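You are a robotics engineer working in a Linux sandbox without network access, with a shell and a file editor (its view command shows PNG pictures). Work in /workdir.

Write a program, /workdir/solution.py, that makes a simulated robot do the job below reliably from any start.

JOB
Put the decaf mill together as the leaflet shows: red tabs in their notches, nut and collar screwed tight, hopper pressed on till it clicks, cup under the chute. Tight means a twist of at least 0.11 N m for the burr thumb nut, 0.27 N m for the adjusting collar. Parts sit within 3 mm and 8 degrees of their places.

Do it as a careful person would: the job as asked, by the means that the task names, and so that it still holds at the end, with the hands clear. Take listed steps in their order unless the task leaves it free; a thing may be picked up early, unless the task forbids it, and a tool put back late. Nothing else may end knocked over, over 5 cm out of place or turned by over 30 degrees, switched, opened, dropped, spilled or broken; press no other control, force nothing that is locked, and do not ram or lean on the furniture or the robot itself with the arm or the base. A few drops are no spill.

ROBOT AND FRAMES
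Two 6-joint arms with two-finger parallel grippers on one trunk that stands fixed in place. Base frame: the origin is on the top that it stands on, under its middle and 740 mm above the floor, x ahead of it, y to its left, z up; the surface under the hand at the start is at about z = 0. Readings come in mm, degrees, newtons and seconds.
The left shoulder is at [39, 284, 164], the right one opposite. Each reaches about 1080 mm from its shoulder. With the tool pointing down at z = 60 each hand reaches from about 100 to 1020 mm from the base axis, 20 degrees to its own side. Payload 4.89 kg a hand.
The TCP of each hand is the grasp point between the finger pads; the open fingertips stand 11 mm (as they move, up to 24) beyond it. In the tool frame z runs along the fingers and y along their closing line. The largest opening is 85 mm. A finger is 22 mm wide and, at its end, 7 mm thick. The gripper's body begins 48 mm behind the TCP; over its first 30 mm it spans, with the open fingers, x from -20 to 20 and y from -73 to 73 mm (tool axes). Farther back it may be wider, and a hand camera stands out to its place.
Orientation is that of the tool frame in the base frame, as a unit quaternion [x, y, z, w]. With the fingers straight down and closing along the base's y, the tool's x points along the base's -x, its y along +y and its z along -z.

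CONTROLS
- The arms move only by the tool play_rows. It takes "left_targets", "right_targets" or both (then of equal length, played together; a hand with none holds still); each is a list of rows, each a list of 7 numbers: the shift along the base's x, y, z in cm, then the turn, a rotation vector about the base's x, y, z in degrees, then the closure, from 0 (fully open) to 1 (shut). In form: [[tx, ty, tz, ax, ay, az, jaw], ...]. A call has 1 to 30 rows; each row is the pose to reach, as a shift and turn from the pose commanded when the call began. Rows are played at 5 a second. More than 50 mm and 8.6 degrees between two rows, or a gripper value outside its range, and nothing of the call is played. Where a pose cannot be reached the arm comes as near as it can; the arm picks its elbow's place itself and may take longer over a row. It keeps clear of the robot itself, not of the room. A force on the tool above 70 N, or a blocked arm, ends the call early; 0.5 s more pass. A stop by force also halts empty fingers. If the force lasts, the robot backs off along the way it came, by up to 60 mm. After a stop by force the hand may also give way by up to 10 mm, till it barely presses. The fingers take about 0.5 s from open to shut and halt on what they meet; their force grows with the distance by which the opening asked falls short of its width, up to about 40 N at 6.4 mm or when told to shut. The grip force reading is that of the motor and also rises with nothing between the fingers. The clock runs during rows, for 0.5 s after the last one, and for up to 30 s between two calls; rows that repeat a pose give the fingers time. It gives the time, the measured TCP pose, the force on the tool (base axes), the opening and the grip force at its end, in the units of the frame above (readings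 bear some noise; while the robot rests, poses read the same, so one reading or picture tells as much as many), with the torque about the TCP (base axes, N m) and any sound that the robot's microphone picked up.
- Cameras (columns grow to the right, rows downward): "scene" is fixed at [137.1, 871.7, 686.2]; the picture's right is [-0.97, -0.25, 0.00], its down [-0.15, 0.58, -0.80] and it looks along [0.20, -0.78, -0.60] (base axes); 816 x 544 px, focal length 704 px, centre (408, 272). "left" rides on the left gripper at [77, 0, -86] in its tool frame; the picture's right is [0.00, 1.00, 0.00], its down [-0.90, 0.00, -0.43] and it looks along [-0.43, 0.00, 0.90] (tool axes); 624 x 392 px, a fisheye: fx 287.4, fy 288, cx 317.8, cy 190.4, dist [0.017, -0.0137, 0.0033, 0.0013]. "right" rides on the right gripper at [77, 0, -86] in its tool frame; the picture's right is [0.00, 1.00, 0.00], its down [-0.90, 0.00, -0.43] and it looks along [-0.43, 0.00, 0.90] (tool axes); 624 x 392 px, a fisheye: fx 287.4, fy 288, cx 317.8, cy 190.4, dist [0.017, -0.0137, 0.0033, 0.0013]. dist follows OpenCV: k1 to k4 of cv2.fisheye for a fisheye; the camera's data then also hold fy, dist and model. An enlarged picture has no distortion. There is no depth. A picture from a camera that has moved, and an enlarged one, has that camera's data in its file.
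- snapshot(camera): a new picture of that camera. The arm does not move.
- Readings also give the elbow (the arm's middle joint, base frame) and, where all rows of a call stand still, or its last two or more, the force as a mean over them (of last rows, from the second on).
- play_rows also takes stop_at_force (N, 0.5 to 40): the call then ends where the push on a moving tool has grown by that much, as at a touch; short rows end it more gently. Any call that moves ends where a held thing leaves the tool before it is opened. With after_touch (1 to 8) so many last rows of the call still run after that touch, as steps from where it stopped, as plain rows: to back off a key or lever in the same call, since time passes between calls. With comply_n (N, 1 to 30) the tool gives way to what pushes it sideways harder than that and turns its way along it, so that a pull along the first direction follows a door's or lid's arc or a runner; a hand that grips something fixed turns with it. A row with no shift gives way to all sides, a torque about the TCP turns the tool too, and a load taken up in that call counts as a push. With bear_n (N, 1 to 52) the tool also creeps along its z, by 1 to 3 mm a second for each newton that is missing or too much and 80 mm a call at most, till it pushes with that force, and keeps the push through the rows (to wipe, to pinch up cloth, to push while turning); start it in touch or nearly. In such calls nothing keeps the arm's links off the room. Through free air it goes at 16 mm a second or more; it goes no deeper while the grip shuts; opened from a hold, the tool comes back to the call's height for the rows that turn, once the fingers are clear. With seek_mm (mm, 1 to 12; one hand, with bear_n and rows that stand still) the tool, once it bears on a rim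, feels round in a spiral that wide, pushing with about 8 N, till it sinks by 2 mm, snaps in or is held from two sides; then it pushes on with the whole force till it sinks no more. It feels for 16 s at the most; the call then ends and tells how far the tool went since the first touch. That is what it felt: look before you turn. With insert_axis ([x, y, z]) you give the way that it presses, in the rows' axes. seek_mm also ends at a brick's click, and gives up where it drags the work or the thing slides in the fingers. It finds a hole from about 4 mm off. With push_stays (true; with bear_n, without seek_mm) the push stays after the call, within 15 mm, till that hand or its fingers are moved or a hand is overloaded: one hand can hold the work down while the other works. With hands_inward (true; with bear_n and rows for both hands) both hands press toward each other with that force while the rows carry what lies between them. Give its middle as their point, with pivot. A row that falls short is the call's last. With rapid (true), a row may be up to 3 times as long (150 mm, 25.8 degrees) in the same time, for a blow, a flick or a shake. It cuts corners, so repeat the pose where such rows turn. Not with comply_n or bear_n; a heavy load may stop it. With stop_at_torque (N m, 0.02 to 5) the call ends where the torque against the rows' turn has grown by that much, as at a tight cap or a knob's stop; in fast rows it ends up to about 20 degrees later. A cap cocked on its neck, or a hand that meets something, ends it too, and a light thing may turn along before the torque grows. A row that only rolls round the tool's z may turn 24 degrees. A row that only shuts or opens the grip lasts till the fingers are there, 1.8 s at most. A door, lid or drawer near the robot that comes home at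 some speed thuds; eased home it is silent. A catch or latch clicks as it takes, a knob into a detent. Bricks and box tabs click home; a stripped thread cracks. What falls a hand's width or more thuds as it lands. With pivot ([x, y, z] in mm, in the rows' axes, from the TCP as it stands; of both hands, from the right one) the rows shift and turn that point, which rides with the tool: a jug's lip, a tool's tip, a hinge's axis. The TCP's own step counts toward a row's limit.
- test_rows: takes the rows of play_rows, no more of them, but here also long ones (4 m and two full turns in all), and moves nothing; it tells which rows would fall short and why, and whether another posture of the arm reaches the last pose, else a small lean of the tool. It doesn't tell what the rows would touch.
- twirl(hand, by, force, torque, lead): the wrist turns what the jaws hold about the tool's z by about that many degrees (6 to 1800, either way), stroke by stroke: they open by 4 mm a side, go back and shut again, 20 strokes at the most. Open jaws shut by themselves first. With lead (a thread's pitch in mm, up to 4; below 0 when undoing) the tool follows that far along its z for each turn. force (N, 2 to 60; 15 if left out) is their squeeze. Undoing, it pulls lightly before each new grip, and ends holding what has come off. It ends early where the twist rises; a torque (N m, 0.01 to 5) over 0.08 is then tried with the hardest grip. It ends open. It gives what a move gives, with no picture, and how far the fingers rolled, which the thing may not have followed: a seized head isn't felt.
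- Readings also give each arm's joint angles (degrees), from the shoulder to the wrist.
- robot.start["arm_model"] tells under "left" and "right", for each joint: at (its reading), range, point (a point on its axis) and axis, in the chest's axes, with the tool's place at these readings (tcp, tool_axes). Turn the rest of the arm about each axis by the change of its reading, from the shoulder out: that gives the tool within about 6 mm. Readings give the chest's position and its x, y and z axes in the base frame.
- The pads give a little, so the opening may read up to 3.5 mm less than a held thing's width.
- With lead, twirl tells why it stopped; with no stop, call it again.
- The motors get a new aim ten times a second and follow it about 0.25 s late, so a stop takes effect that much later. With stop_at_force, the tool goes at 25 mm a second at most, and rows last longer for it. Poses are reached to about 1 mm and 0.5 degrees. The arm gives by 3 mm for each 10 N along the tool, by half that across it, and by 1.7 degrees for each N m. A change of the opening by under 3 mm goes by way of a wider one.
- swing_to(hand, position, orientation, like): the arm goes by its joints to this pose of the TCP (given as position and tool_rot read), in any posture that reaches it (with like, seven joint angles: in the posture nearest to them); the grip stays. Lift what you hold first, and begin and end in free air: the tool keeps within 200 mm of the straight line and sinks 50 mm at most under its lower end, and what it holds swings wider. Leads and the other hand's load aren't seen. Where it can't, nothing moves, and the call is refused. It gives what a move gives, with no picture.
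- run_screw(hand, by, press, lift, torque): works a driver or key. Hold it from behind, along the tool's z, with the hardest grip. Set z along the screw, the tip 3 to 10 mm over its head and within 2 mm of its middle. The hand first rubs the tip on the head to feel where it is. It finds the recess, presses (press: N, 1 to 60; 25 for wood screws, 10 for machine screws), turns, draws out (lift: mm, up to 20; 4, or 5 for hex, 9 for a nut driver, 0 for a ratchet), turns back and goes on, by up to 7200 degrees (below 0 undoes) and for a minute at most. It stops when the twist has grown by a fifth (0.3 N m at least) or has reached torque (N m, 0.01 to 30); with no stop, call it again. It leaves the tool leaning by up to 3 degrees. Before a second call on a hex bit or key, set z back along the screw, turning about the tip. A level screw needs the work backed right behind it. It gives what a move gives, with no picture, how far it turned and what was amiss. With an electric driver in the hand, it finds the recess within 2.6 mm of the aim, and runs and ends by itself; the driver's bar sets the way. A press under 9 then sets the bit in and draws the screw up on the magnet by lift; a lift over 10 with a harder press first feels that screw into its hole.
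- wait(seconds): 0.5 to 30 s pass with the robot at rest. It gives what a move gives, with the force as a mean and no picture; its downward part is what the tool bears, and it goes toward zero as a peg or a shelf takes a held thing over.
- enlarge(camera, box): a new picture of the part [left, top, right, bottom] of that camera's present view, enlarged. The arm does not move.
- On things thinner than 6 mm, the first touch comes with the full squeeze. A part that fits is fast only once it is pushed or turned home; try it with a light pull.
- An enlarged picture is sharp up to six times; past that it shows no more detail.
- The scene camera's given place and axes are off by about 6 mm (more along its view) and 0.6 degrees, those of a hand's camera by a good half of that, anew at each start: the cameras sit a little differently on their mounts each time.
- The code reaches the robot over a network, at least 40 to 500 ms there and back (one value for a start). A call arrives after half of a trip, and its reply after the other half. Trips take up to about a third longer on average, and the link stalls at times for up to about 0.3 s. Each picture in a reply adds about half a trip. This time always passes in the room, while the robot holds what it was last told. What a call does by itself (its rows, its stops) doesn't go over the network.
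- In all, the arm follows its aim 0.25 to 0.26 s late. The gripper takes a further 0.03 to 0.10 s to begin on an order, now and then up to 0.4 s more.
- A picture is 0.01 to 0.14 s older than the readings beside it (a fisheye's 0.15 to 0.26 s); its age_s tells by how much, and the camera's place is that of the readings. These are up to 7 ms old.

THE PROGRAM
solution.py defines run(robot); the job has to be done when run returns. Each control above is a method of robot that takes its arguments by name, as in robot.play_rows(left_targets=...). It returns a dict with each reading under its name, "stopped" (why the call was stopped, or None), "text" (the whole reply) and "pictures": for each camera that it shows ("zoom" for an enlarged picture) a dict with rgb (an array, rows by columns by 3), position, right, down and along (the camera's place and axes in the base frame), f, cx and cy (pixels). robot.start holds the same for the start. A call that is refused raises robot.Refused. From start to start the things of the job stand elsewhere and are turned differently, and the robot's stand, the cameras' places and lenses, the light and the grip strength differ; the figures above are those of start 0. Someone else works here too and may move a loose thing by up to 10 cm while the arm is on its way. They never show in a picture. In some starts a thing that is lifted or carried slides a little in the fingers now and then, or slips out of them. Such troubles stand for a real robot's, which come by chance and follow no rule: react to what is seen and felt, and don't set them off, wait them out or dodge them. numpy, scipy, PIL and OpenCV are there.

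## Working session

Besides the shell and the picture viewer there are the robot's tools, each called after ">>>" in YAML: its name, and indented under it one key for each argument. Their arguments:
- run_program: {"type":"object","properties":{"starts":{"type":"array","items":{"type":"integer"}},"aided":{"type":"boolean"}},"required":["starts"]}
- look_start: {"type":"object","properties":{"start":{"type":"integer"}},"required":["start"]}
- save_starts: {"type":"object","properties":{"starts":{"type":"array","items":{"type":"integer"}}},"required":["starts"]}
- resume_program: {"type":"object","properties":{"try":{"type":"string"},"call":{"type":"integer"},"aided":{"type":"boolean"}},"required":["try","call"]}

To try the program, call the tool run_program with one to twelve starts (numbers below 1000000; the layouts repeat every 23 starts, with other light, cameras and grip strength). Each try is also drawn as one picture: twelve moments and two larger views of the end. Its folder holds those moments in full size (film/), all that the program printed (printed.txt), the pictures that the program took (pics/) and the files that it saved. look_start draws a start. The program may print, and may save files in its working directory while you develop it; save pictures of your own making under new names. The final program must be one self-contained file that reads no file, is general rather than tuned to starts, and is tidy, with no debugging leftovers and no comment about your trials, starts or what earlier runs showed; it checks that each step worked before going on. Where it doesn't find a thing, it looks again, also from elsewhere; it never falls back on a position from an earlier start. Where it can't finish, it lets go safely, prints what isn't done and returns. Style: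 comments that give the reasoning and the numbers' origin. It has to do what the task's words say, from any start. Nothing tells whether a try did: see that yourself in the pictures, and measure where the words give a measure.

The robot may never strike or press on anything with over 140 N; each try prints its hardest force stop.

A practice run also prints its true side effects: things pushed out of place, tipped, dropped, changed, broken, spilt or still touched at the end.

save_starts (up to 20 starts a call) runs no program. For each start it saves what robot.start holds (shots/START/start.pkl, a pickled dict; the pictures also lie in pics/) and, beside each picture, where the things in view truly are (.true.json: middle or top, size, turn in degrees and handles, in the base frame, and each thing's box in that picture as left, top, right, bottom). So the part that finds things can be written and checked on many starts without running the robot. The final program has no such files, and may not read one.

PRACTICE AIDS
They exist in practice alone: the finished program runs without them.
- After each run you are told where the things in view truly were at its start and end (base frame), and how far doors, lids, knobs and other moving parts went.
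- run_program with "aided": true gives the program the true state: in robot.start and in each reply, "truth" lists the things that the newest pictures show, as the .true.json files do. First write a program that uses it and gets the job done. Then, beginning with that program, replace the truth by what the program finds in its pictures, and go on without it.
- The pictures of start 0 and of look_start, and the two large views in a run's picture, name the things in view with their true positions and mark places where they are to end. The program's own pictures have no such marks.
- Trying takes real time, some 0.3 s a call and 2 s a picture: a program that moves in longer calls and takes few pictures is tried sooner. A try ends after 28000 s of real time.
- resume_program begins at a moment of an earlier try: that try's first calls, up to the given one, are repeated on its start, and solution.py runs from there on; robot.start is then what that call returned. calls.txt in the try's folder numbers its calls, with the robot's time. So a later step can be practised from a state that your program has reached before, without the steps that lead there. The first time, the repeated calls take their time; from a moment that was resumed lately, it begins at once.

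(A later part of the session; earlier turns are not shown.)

View /workdir/view/a.jpg

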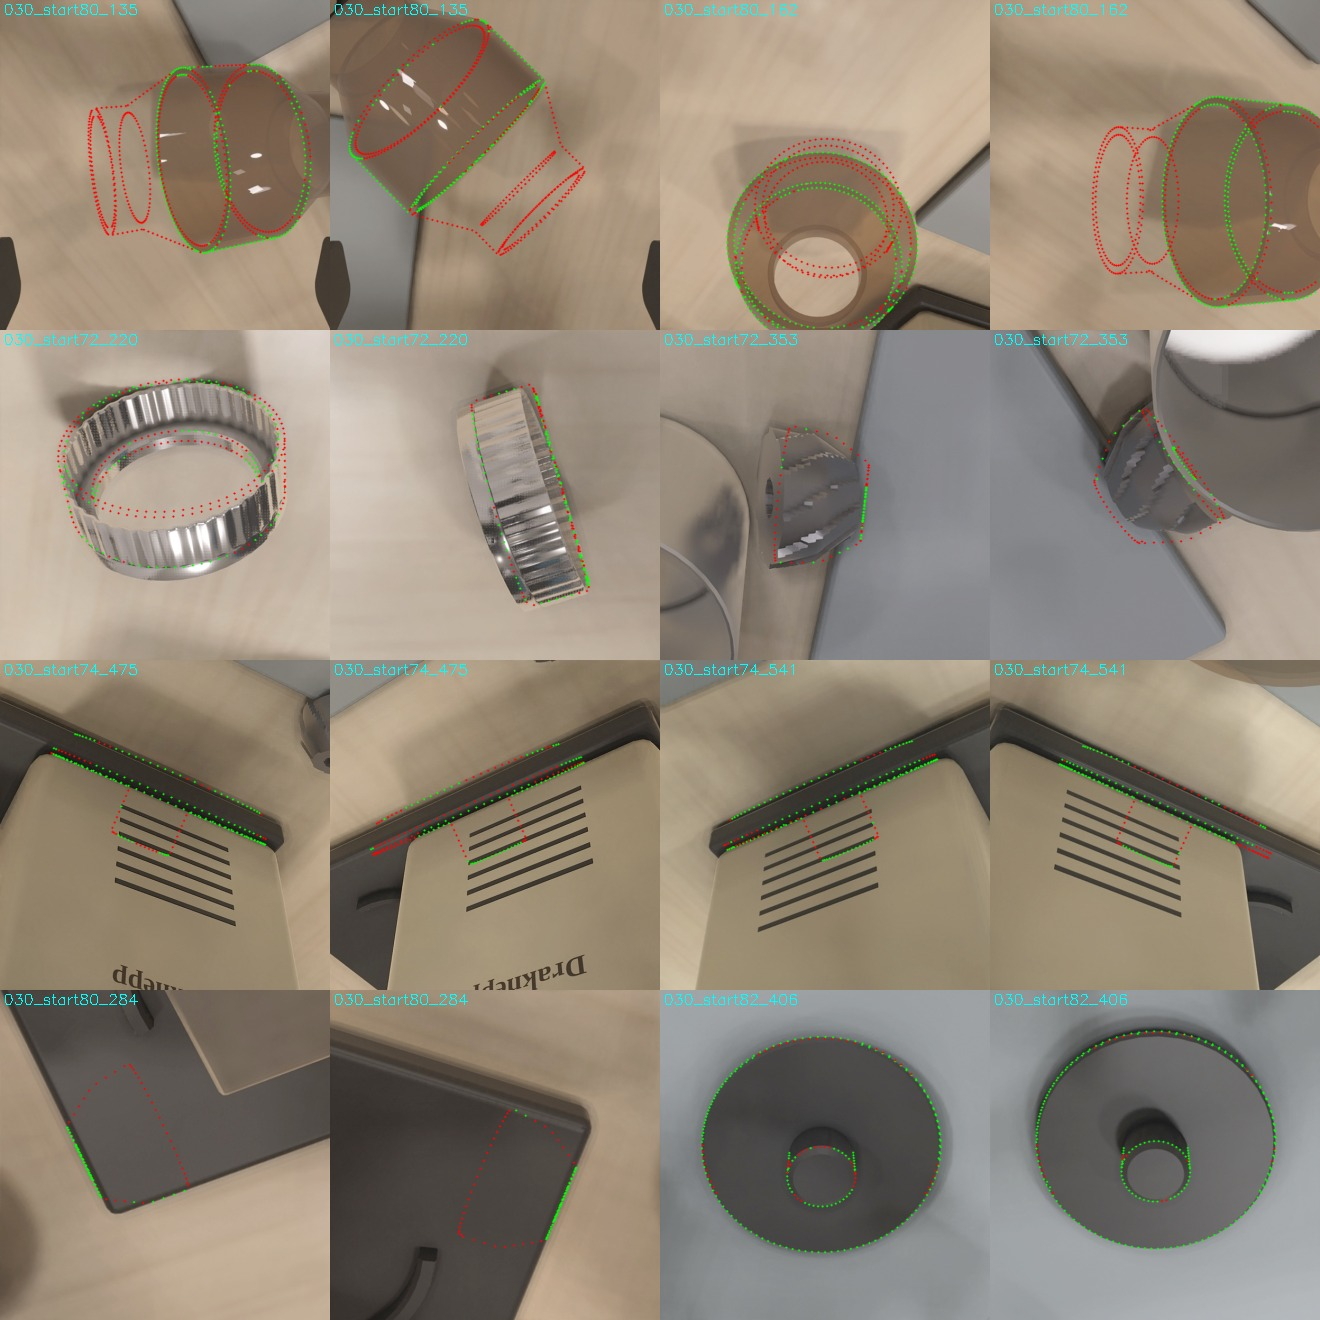

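```bash
cd /workdir; ls; ls src dev; wc -l src/*; cat dev/build.sh
```

```text
__pycache__
dev
pics
runs
shots
solution.py
src
src_v1
start0
view
dev:
base.py
build.sh
c1.py
c2.py
c3.py
c4.py
c5.py
c6.py
c7.py
cov.py
d0.py
d1.py
d2.py
d3.py
d4.py
d5.py
d6.py
d7.py
drop.py
e0.py
e1.py
e2.py
e3.py
e4.py
e5.py
e6.py
e7.py
e8.py
ex
ex.py
g1.py
g2.py
h1.py
h2.py
harness.py
ho.py
ih.py
j1.py
k1.py
layouts0.pkl
layouts1.pkl
lib.py
lm.py
m1.py
m14.pkl
m2.py
m3.py
mem.py
mkex.py
mounts020.pkl
ortho.py
p1.py
p2.py
p3.py
p4.py
par.sh
prof.py
r1.py
r2.py
r3.py
rec.py
s1.py
sheet.py
sl.sh
slips.py
sub.py
sum.py
sv.py
sv2.py
t1.py
t2.py
t3.py
t4.py
t5.py
t6.py
tile.py
tl.py
tones.pkl
trace.py
vx.py

src:
1_basics.py
2a_shape.py
2b_parts.py
3_vision.py
3b_search.py
4_kinematics.py
5_rig.py
6_scene.py
7_job.py
    99 src/1_basics.py
   103 src/2a_shape.py
   100 src/2b_parts.py
   191 src/3_vision.py
   101 src/3b_search.py
   131 src/4_kinematics.py
   308 src/5_rig.py
   427 src/6_scene.py
   479 src/7_job.py
  1939 total
#!/bin/bash
cd /workdir; for f in src/[1-7]*.py "$@"; do cat $f; done > solution.py; python3 -m py_compile solution.py
```

```bash
cd /workdir; cat src/6_scene.py
```

```text
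# ---------------------------------------------------------------------------------------------
# The scene: where things are, and the looking that finds it out.
# ---------------------------------------------------------------------------------------------

STANDING = 40  # degrees; on the edge of a board a part that stands leans by up to 30
ANY_WAY = directions((0, 25, 70, 92, 115, 155, 180), 28)  # about how parts come to rest on the table
EVERY_WAY = directions(range(0, 181, 10), 11)


def upright(yaw):
    """The tool pointing down, rolled by `yaw` about the vertical."""
    return turn(yaw * Z) @ DOWN


def corners(pose, box):
    return pose(list(itertools.product(*zip(*box))))


def drum(pose, radius, height):
    return Block(pose, (-radius, -radius, 0), (radius, radius, height), round=True)


class Scene:
    CRUISE = 95  # height of all travel: the tallest loose part, askew on a board, reaches 88

    def __init__(self, rig):
        self.rig = rig
        self.at = {}  # name: pose of the foot of each loose part
        self.fitted = []  # names of the parts that are in their places
        self.mill, self.leaflet, self.boards = None, None, []
        self.calibrated = set()
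        self.table_tone = {}  # hand: the bare table as that camera sees it
        # Till the room has been seen, the hands go no lower and no farther ahead than they start.
        starts = np.array([rig.tool(hand).p for hand in HANDS])
        rig.floor = starts[:, 2].min() - 30
        rig.fence(starts[:, 0].max() + 70)

    # --- bookkeeping

    def note(self, name, pose):
        self.at[name] = pose
        self.rig.room[name] = [drum(pose, PARTS[name].shape.radius, PARTS[name].shape.height)]

    def forget(self, name):
        self.at.pop(name, None)
        self.rig.room.pop(name, None)

    def note_mill(self, pose):
        self.mill = Pose(pose.p * [1, 1, 0], turn(heading(pose.R[:, 0]) * Z))
        self.rig.room["mill"] = [Block(self.mill, *box) for box in (PLATE, BODY, CHUTE)]
        self.rig.room["stack"] = [drum(self.mill, 28, 136), drum(self.mill, 4, 167)] + [
            drum(self.place_of(name), PARTS[name].shape.radius, PARTS[name].shape.height) for name in self.fitted]

    def place_of(self, name):
        return self.mill @ Pose((HOLDER * (name == "cup"), 0, PARTS[name].seat))

    def top(self):
        return max([167] + [PARTS[name].seat + PARTS[name].shape.height for name in self.fitted])

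    def slabs(self):
        """The flat things that a part can stand on, the table first."""
        return ([Block(Pose(), (-2000, -2000, -500), (2000, 2000, 0))]
                + [Block(board, *BOARD_BOX) for board in self.boards] + [Block(self.mill, *PLATE)])

    def on_ground(self, places):
        """The places, each at the height of what lies under it."""
        level = places * [1, 1, 0]
        heights = [np.where(slab.distance(level + Z) < 0, 2 * slab.half[2], 0) for slab in self.slabs()[1:]]
        return level + np.max(heights, axis=0)[:, None] * Z

    # --- the whole table

    def overview(self, shift):
        """Eight pictures that cover the table from the robot's feet to the wall, most of it from
        two sides; the robot itself is blanked in them."""
        rig, pictures = self.rig, []
        ball = unit(corners(Pose(), ((-1, -1, -1), (1, 1, 1))).tolist() + [*np.eye(3), *-np.eye(3)])
        for hand, x, pitch in (("left", 440, -5), ("right", 440, -5), ("right", 300, 20), ("left", 300, 20)):
            rig.open_wide(hand)
            rig.travel(hand, Pose(np.add((x, 170, 380), shift) * MIRROR[hand], turn(pitch * Y) @ DOWN))
            for left in (98, 298):
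                picture = rig.enlarge(hand, (left, 0, left + 240, 240))
                for block in MAST[:3] + FEET:
                    picture.blank(corners(block.local.inverse(), block.half * [[-0.8, -0.8, -1], [0.8, 0.8, 1]]))
                for box in finger_boxes(picture.gap):
                    picture.blank(corners(picture.tool, box))
                for arm in HANDS:
                    centres, radii, link = arm_balls(arm, rig.joints(arm), hand_balls(85))
                    for centre, radius in itertools.compress(zip(centres[0], radii), (link < 3) | (arm != hand)):
                        picture.blank(centre + 0.9 * radius * ball)
                pictures.append(picture)
        return pictures

    def survey(self, shift, wanted, fallen):
        """Find all that there is; gives the poses that the wanted part may have, the likeliest first."""
        pictures = self.overview(shift)
        if not (self.find_leaflet(pictures) and self.find_mill(pictures, (330, 0, 0), (300, 420))):
            return []
        self.find_boards(pictures)
        for hand in HANDS:
            if hand not in self.calibrated:
                self.calibrate(hand)
        return self.find_parts(pictures, wanted, fallen)

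    def chances(self, name, fallen, at_mill):
        """Poses that a part may have, the likeliest first, looking from ever new places.

        One that has `fallen` may lie any way up; one lost `at_mill` is first sought on the mill."""
        last_seen = [self.at[name]] if name in self.at else []
        if at_mill and not last_seen:
            yield from self.find_on_mill(name)
        for shift in ((0, 0, 0), (-40, 90, 20), (-60, -80, 40)):
            found = self.survey(shift, name, fallen or any(shift))
            if self.mill:
                yield from last_seen * (not any(shift)) + found[:4]
                yield from self.find_on_mill(name)

    def seek(self, name, fallen, at_mill):
        """Look over the table afresh and find a part, checking each chance from close by."""
        for pose in self.chances(name, fallen, at_mill):
            self.note(name, pose)
            with contextlib.suppress(Trouble):
                return self.examine(HANDS[int(pose.p[1] < 0)], name)
            self.forget(name)
        missing = "leaflet" if self.leaflet is None else "mill" if self.mill is None else PARTS[name].title
        raise Trouble(f"the {missing} is nowhere to be seen")

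    def find_leaflet(self, pictures):
        places = grid((480, 100, 0), (220, 400), 8)
        score, pose = best_places(pictures, LEAFLET, spun(range(-12, 13, 3)), places, 5)[0]
        if score > 0.35:
            self.leaflet = pose
            self.rig.room["leaflet"] = [Block(pose @ FACE, *FACE_BOX)]
            self.rig.fence(pose.p[0] + 205)  # the easel is 195 deep, and the wall is behind it
        return self.leaflet is not None

    def find_mill(self, pictures, middle, reach):
        """The round seat gives the place, whichever way the mill is turned; its outline the turn."""
        whole = mill_shape(self.fitted, outline=True)
        spots = best_places(pictures, mill_shape(self.fitted), [Pose()], grid(middle, reach, 4), 2.5, count=2)
        score, pose = max((best_places(pictures, whole, spun(range(0, 360, 5)), grid(spot.p, 4, 4), 3)[0]
                           for _, spot in spots), key=lambda match: match[0])
        if score < 0.33:
            return False
        pose = fit(pictures, whole, pose, [5, 5, 0.1, 0.01, 0.01, 4], (4, 2, 1)).pose
        # Unless it has been moved, its place is better known from close by.
        if self.mill is None or max(norm(pose(x * X) - self.mill(x * X)) for x in (0, HOLDER)) > 6:
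            self.note_mill(pose)
        self.rig.floor = self.CRUISE
        return True

    def find_boards(self, pictures):
        matches = best_places(pictures, BOARD, spun(range(-12, 13, 3)), grid((330, 0, 0), (240, 440), 8), 5, 2, 180)
        self.boards = [fit(pictures, BOARD, pose, [8, 8, 0.1, 0.01, 0.01, 3], (8, 4, 2)).pose
                       for score, pose in matches if score > 0.45]

    def likeness(self, pictures, name):
        """A bonus for searches: how far (0 to 0.6) the pictures show the part's colour at each place."""
        part = PARTS[name]

        def bonus(R, places):
            total, seen = 0, 0.3
            for picture in pictures:
                pixels = picture.project(places[:, None] + part.skin @ R.T)[0]
                shown = sample(picture.open, pixels) * np.all((pixels > 0) & (pixels < picture.size), axis=-1)
                off = (tone(sample(picture.rgb, pixels)) - self.table_tone[picture.hand] - part.tone) / part.tone_spread
                total += np.mean(shown * np.exp(-0.5 * np.sum(off ** 2, axis=-1)), axis=1)
                seen += shown.mean(axis=1)
            return 0.6 * total / seen
        return bonus

    def find_parts(self, pictures, wanted, fallen):
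        for picture in pictures:
            picture.blank(corners(self.leaflet @ FACE, ((0, -210, 0), (305, 210, 0))))
            for box in (BODY, CHUTE, ((-30, -30, 125), (30, 30, self.top() - 20))):
                picture.blank(corners(self.mill, box))
        places = self.on_ground(grid((290, 0, 0), (360, 520), 4))
        bare = places[places[:, 2] == 0][::7]
        for hand in HANDS:
            self.table_tone[hand] = np.median(np.vstack([
                tone(picture.colours(bare[picture.shows(bare) & (sample(picture.open, picture.project(bare)[0]) > 0)]))
                for picture in pictures if picture.hand == hand]), axis=0)
        matches = [match for name in PARTS if name not in self.fitted for match in self.matches(pictures, name, [Z], places)]
        if fallen:  # lying down, a small part can look like a piece of a larger one: leave those out
            self.allot([match for match in matches if match[0] != wanted])
            for name, pose in self.at.items():
                apart = np.linalg.norm((places - pose(PARTS[name].middle))[:, :2], axis=1)
                places = places[apart > PARTS[name].shape.radius + 0.7 * PARTS[wanted].shape.radius]
            matches += self.matches(pictures, wanted, ANY_WAY, places)
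        return [pose for name, pose in self.allot(matches) if name == wanted]

    def matches(self, pictures, name, axes, places):
        """A part's name, score and pose for its four best matches with its axis about one of these ways."""
        part, bonus = PARTS[name], self.likeness(pictures, name)
        for _, pose in best_places(pictures, part.shape, map(part.shape.resting, axes), places, 2.5, 4, 30, bonus):
            near = [axis for axis in directions((0, 15, 30, 90, 180), 17) if angle(axis, pose.axis) < 35] + [pose.axis]
            local = grid(pose(part.middle) * [1, 1, 0], 6, 2)
            yield name, *best_places(pictures, part.shape, map(part.shape.resting, near),
                                     np.vstack([local, local + 8 * Z, self.on_ground(local)]), 1.5, bonus=bonus)[0]

    def allot(self, matches):
        """Note each part at its best match. The surest go first, and no two parts can be in one
        place; gives the names and poses of all matches that remain possible."""
        possible = []
        for name in PARTS:
            self.forget(name)
        for name, score, pose in sorted(matches, key=lambda match: -match[1]):
            rivals = list(self.at.items()) + [match for match in possible if match[0] == name]
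            taken = any(norm((pose(PARTS[name].middle) - place(PARTS[rival].middle))[:2])
                        < 0.7 * (PARTS[name].shape.radius + PARTS[rival].shape.radius) for rival, place in rivals)
            if score > 0.55 and not taken:
                possible.append((name, pose))
                if name not in self.at:
                    self.note(name, pose)
        return possible

    # --- close looks

    def viewpoints(self, hand, points, distances, pitches, ignore, off_axis=()):
        """Tool poses that the arm can take to see the points, each with the share in plain view."""
        rig = self.rig
        views = [rig.aiming(hand, points.mean(axis=0), upright(yaw) @ turn(pitch * Y), distance, *off_axis)
                 for yaw in range(0, 360, 20) for pitch in pitches for distance in distances]
        views = list(itertools.compress(views, rig.rate(hand, views, partner=False) > rig.ROOMY + 2))
        if not views:
            raise Trouble(f"the {hand} camera cannot get a view")
        blocks = [block for name, some in rig.room.items() if name not in ignore for block in some] + MAST + FEET
        eyes = np.array([view(rig.camera[hand].p) for view in views])[:, None]
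        hidden = [hidden_by([(-block.half, block.half)], block.local(points + 0 * eyes), block.local(eyes))
                  for block in blocks]
        return views, 1 - np.any(hidden, axis=0).mean(axis=1)

    def pictures_of(self, hand, points, radius, ignore, pitches=(0, -18)):
        """One close picture after the other, each from a new side."""
        rig, middle, rays = self.rig, points.mean(axis=0), []
        rig.open_wide(hand)
        views, plain = self.viewpoints(hand, points, (180, 215, 250, 300), pitches, ignore)
        eyes = np.array([view(rig.camera[hand].p) for view in views]) - middle
        while True:
            novelty = [min([45] + [angle(eye, ray) for ray in rays]) / 45 for eye in eyes]
            best = np.argmax(3 * plain + 2 * np.array(novelty) - np.linalg.norm(eyes, axis=1) / 150
                             - rig.effort(hand, views) / 250)
            rig.travel(hand, views[best])
            rays.append(eyes[best])
            yield rig.photo(hand, middle, radius)

    def calibrate(self, hand):
        """Find a camera's true mount: the one with which views of the seat agree. They are taken
        from all sides, from near and far, and with the seat in the middle or far off to a side."""
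        rig, shape, fits = self.rig, mill_shape(), []
        point = self.mill(148 * Z)
        rig.open_wide(hand)
        for roll, pitch, distance, *off_axis in ((0, 25, 340), (0, 0, 150), (100, 5, 270, 12, 30), (100, 0, 190),
                                                 (0, -20, 190), (-100, 0, 190), (-100, 5, 270, 12, -30)):
            views = self.viewpoints(hand, point[None], (distance, distance + 50), (pitch,), ("stack",), off_axis)[0]
            rig.travel(hand, min(views, key=lambda view: abs(joints_for(hand, view)[5] - roll) + view.p[2] / 2))
            picture = rig.photo(hand, point, 42)
            # A picture alone puts the seat somewhere within the errors of the mount, most of all in depth.
            across, ray = grid((0, 0, 0), 15, 1.2) @ picture.eye.R.T, unit(point - picture.eye.p)
            fits.append(max((fit([picture], shape, best_places([picture], shape, [self.mill], across + depth * ray, 1)[0][1],
                                 [5, 5, 5, 0.01, 0.01, 2], (1.5, 1, 0.6)) for depth in range(-18, 19, 6)),
                            key=lambda found: found.merit))
        matches, pose = [found.matches[0].settled(found.pose) for found in fits if found.support > 0.4], self.mill
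        if len(matches) < 5:
            raise Trouble(f"the {hand} camera does not see the mill where it was")
        for _ in range(4):
            pose = improve(matches, pose, self.mill, [10, 10, 0.3, 0.01, 0.01, 2], 0.2, with_mount=True)
        found = fit([match.picture for match in matches], shape, pose, [2, 2, 1, 0.01, 0.01, 3], (1, 0.6))
        if found.support < 0.4:
            rig.mounts[hand] = Pose()
            raise Trouble(f"the {hand} camera's views of the mill do not agree")
        self.note_mill(found.pose)
        self.calibrated.add(hand)

    def covers(self, pose):
        """What may hide a loose part at this pose: the mill, if the part is on it."""
        return [(mill_shape(self.fitted), self.mill)] if pose.p[2] > 100 else []

    def accept(self, name, found):
        """Take a fit of a loose part as its place, if the pictures bear out its edges and colour."""
        part, pose = PARTS[name], found.pose
        likeness = self.likeness([match.picture for match in found.matches], name)(pose.R, pose.p[None])[0]
        shaded = norm((pose.p - self.mill.p)[:2]) < 20  # within the mill's seat, colours mislead
        if found.support < 1.2 * part.shape.clear or likeness < 0.1 and not shaded:
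            self.forget(name)
            raise Trouble(f"the {part.title} is not where it was")
        if name == "seal" and pose.axis[2] < 0:  # it is the same both ways up
            pose = pose.turned(turn(180 * pose.R[:, 0]), pose(part.middle))
        if angle(pose.axis, Z) < 3.5:  # nothing here rests at so small a slant: it stands flat
            pose = pose.turned(swing(pose.axis, Z), pose(part.middle))
            level = min((0, BOARD_BOX[1][2], PLATE[1][2]), key=lambda z: abs(z - pose.p[2]))
            pose = pose.shifted(Z * (level - pose.p[2]) * (abs(level - pose.p[2]) < 2.5))
        self.note(name, pose)

    def rough_poses(self, pictures, name, guess):
        """The best matches of a part near a guess, which may be the wrong way up and some 20 mm off."""
        part = PARTS[name]
        low = guess.p[2] - part.shape.resting(guess.axis).p[2]
        local = grid(guess(part.middle) * [1, 1, 0], 8 + part.shape.span / 3, 1.8)
        places = np.vstack([local + z * Z for z in ((0, 7) if low < 11 else (low - 4, low, low + 4))])
        found = best_places(pictures, part.shape, map(part.shape.resting, EVERY_WAY), places, 1.2, 5, 7)
        return [guess] + [pose for _, pose in found]

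    def best_fit(self, pictures, name, poses):
        """The best close fit from these poses. A part's widest band looks the same both ways up, so
        the best one is also tried turned over about that."""
        part = PARTS[name]
        found = max((pin_down(pictures, part.shape, pose, self.covers(pose)) for pose in poses), key=lambda match: match.merit)
        flipped = found.pose.turned(turn(180 * found.pose.R[:, 0]), found.pose(part.waist))
        return max(found, pin_down(pictures, part.shape, flipped, self.covers(flipped)), key=lambda match: match.merit)

    def examine(self, hand, name):
        """Two close pictures of a loose part give its place and its attitude; the ring may take
        more, till a tab shows. Gives the pictures."""
        part, guess = PARTS[name], self.at[name]
        source = self.pictures_of(hand, guess(part.skin + Z), part.shape.span + 16, (name, "stack"),
                                  (-18,) if name == "ring" else (0, -18))
        pictures = [next(source), next(source)]
        rough = self.rough_poses(pictures, name, guess)
        found = self.best_fit(pictures, name, rough)
        while part.shape.clear < found.support < 1.4 * part.shape.clear and len(pictures) < 4:
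            pictures.append(next(source))  # a chance likeness does not last from other sides
            found = self.best_fit(pictures, name, rough)
        self.accept(name, found)
        while name == "ring" and angle(self.at[name].axis, Z) < STANDING:
            turned = with_tabs_seen(pictures, self.at[name])
            if turned:
                self.note(name, turned)
                break
            if len(pictures) == 5:
                raise Trouble("the ring's red tabs do not show")
            pictures.append(next(source))
        return pictures

    def confirm(self, hand, name, pictures):
        """A last picture from just over the part: it must still be there, and is measured better."""
        part, pose = PARTS[name], self.at[name]
        picture = self.rig.photo(hand, pose(part.middle), part.shape.span + 8)
        found = fit([picture], part.shape, pose, [1, 1, 1, 2, 2, 0.01], (1.5, 1, 0.6), self.covers(pose))
        if found.support >= part.shape.clear:
            found = fit(pictures + [picture], part.shape, pose, [2, 2, 2, 4, 4, 0.01], (1.2, 0.6), self.covers(pose))
        self.accept(name, found)

    def look_at_mill(self, hand):
        """Measure the mill again with the camera of the hand that is to work on it, as the two
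        arms' readings differ by a millimetre. The wide picture gives its turn."""
        rig, seat = self.rig, mill_shape(self.fitted)
        pictures = [rig.photo(hand, self.mill(145 * Z), 45), rig.photo(hand, self.mill((35, 0, 50)), 130)]
        covers = [(PARTS[rig.held[hand][0]].shape, rig.tool(hand) @ rig.held[hand][1])]
        # Its many circles match in several places a millimetre or two apart, so try more than one.
        rough = [self.mill] + [pose for _, pose in best_places(pictures[:1], seat, [self.mill], grid((0, 0, 0), 9, 0.7), 0.6, 3, 1.3)]
        found = max((fit(pictures[:1], seat, pose, [1, 1, 0.1, 0.01, 0.01, 0.01], (1, 0.6), covers) for pose in rough),
                    key=lambda match: match.support)
        if found.support < 0.3:
            raise Trouble("the mill is not where it was")
        turns = [fit(pictures[1:], OUTLINE, found.pose @ turned, [0.01] * 5 + [3], (3, 1.5, 0.8), covers)
                 for turned in spun((0, -3, 3, -7, 7))]
        best = max(turns, key=lambda match: match.support)
        self.note_mill(best.pose if best.support > 0.25 else found.pose)

    def look_at_holder(self, hand):
        """Measure the cup's place by the plate's edges round it, looking past the cup in the hand."""
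        rig, place = self.rig, self.place_of("cup")
        points = place([(x, y, 2) for x in (0, 23, 46) for y in (-54, 0, 54)])
        views, plain = self.viewpoints(hand, points, (210, 250, 300), range(-30, 31, 15), (), (20,))
        heights = np.array([view.p[2] for view in views])
        tilts = np.array([angle((view @ rig.held[hand][1]).axis, Z) for view in views])
        rig.travel(hand, views[np.argmax(6 * plain - heights / 150 - tilts / 30 - rig.effort(hand, views) / 300)])
        picture = rig.photo(hand, place(10 * X), 80)
        covers = [(mill_shape(self.fitted), self.mill), (PARTS["cup"].shape, picture.tool @ rig.held[hand][1])]
        rough = best_places([picture], APRON, [place @ turned for turned in spun(range(-4, 5))], grid((0, 0, 0), 8, 1), 1)[0][1]
        found = fit([picture], APRON, rough, [2, 2, 0.1, 0.01, 0.01, 1], (1.6, 1, 0.7), covers)
        if found.support < 0.3:
            raise Trouble("the mill is not where it was")
        self.note_mill(found.pose @ Pose(-HOLDER * X))

    def inspect(self, hand, name):
        """Look from aside at a part that has been let go of: does it sit in its place?

        Its height has been felt already; this shows that the fingers left it there. The mill may
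        have been nudged meanwhile, so the part is judged against the mill in the same picture."""
        part, place = PARTS[name], self.place_of(name)
        picture = next(self.pictures_of(hand, place(part.skin + Z * part.middle), part.shape.span + 16, ("stack", name), (-12,)))
        stack, mill = mill_shape(self.fitted, outline=name == "cup"), self.mill
        if name != "cup":
            mill = best_places([picture], mill_shape(self.fitted + [name]), [mill], grid((0, 0, 0), 4, 0.8), 0.7)[0][1]
        nudged = mill @ self.mill.inverse() @ place
        found = fit([picture], part.shape, nudged, [0.7, 0.7, 1, 2, 2, 0.01], covers=[(stack, mill)])
        off = min(norm(found.pose.p - pose.p) for pose in (place, nudged))
        return found.support > 0.9 * part.shape.clear and off < 2.6 and angle(found.pose.axis, Z) < 6

    def find_on_mill(self, name):
        """Look for a part on top of the mill, or for the cup on its plate; gives its pose if it is there."""
        part, place = PARTS[name], self.place_of(name)
        hand = HANDS[int(place.p[1] < 0)]
        source = self.pictures_of(hand, place(circle(30, 15, 10)), part.shape.span + 45, ("stack", name))
        pictures = [next(source), next(source)]
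        heights = np.arange(part.seat, part.entry + 6, 4)
        centred = np.vstack([grid(place.p * [1, 1, 0] + z * Z, 12, 2) for z in heights])
        astray = np.vstack([grid(place.p * [1, 1, 0] + z * Z, 48, 3) for z in {min(125, part.seat), *heights[::2]}])
        bonus, rough = self.likeness(pictures, name), []
        for axes, places in ((directions((0, 10, 20, 30), 11), centred), (ANY_WAY, astray)):
            rough += best_places(pictures, part.shape, [part.shape.resting(axis) for axis in axes], places, 1.5, 3, 10, bonus)
        covers = [(mill_shape(self.fitted), self.mill)]
        found = max((pin_down(pictures, part.shape, pose, covers) for _, pose in rough), key=lambda match: match.merit)
        with contextlib.suppress(Trouble):
            self.accept(name, found)
            yield self.at[name]


def with_tabs_seen(pictures, ring):
    """The ring's pose, turned so that its red tabs lie on its y axis; None if no picture shows one."""
    radius, height, width = TAB
    best = (0, 0)
    for picture in pictures:
        points = ring(circle(radius, height, 360))
        facing = np.sum(unit(picture.eye.p - points) * (circle(1, 0, 360) @ ring.R.T), axis=1)
        # Wood is warm too, but only on a tab does red stand far above green: by 0.4 to 0.8 here.
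        red = np.max(np.log(picture.colours([points, points - 1.5 * ring.axis]) + 25) @ [1, -1.6, 0.6], axis=0)
        red = np.clip((red - np.median(red) - 0.12) / 0.12, 0, 1) * (facing > 0.12) * picture.shows(points)
        share = np.mean([np.roll(red, k) for k in range(-(width // 2), width // 2 + 1)], axis=0)
        middle = share.argmax()
        near = wrap(np.arange(360) - middle)
        if share[middle] > 0.7:  # of those that show a tab, the most frontal picture is the truest
            best = max(best, (facing[middle], middle + np.average(near, weights=red * (np.abs(near) < width))))
    return ring @ Pose(R=turn(wrap(best[1] - 90, 180) * Z)) if best[0] else None
```

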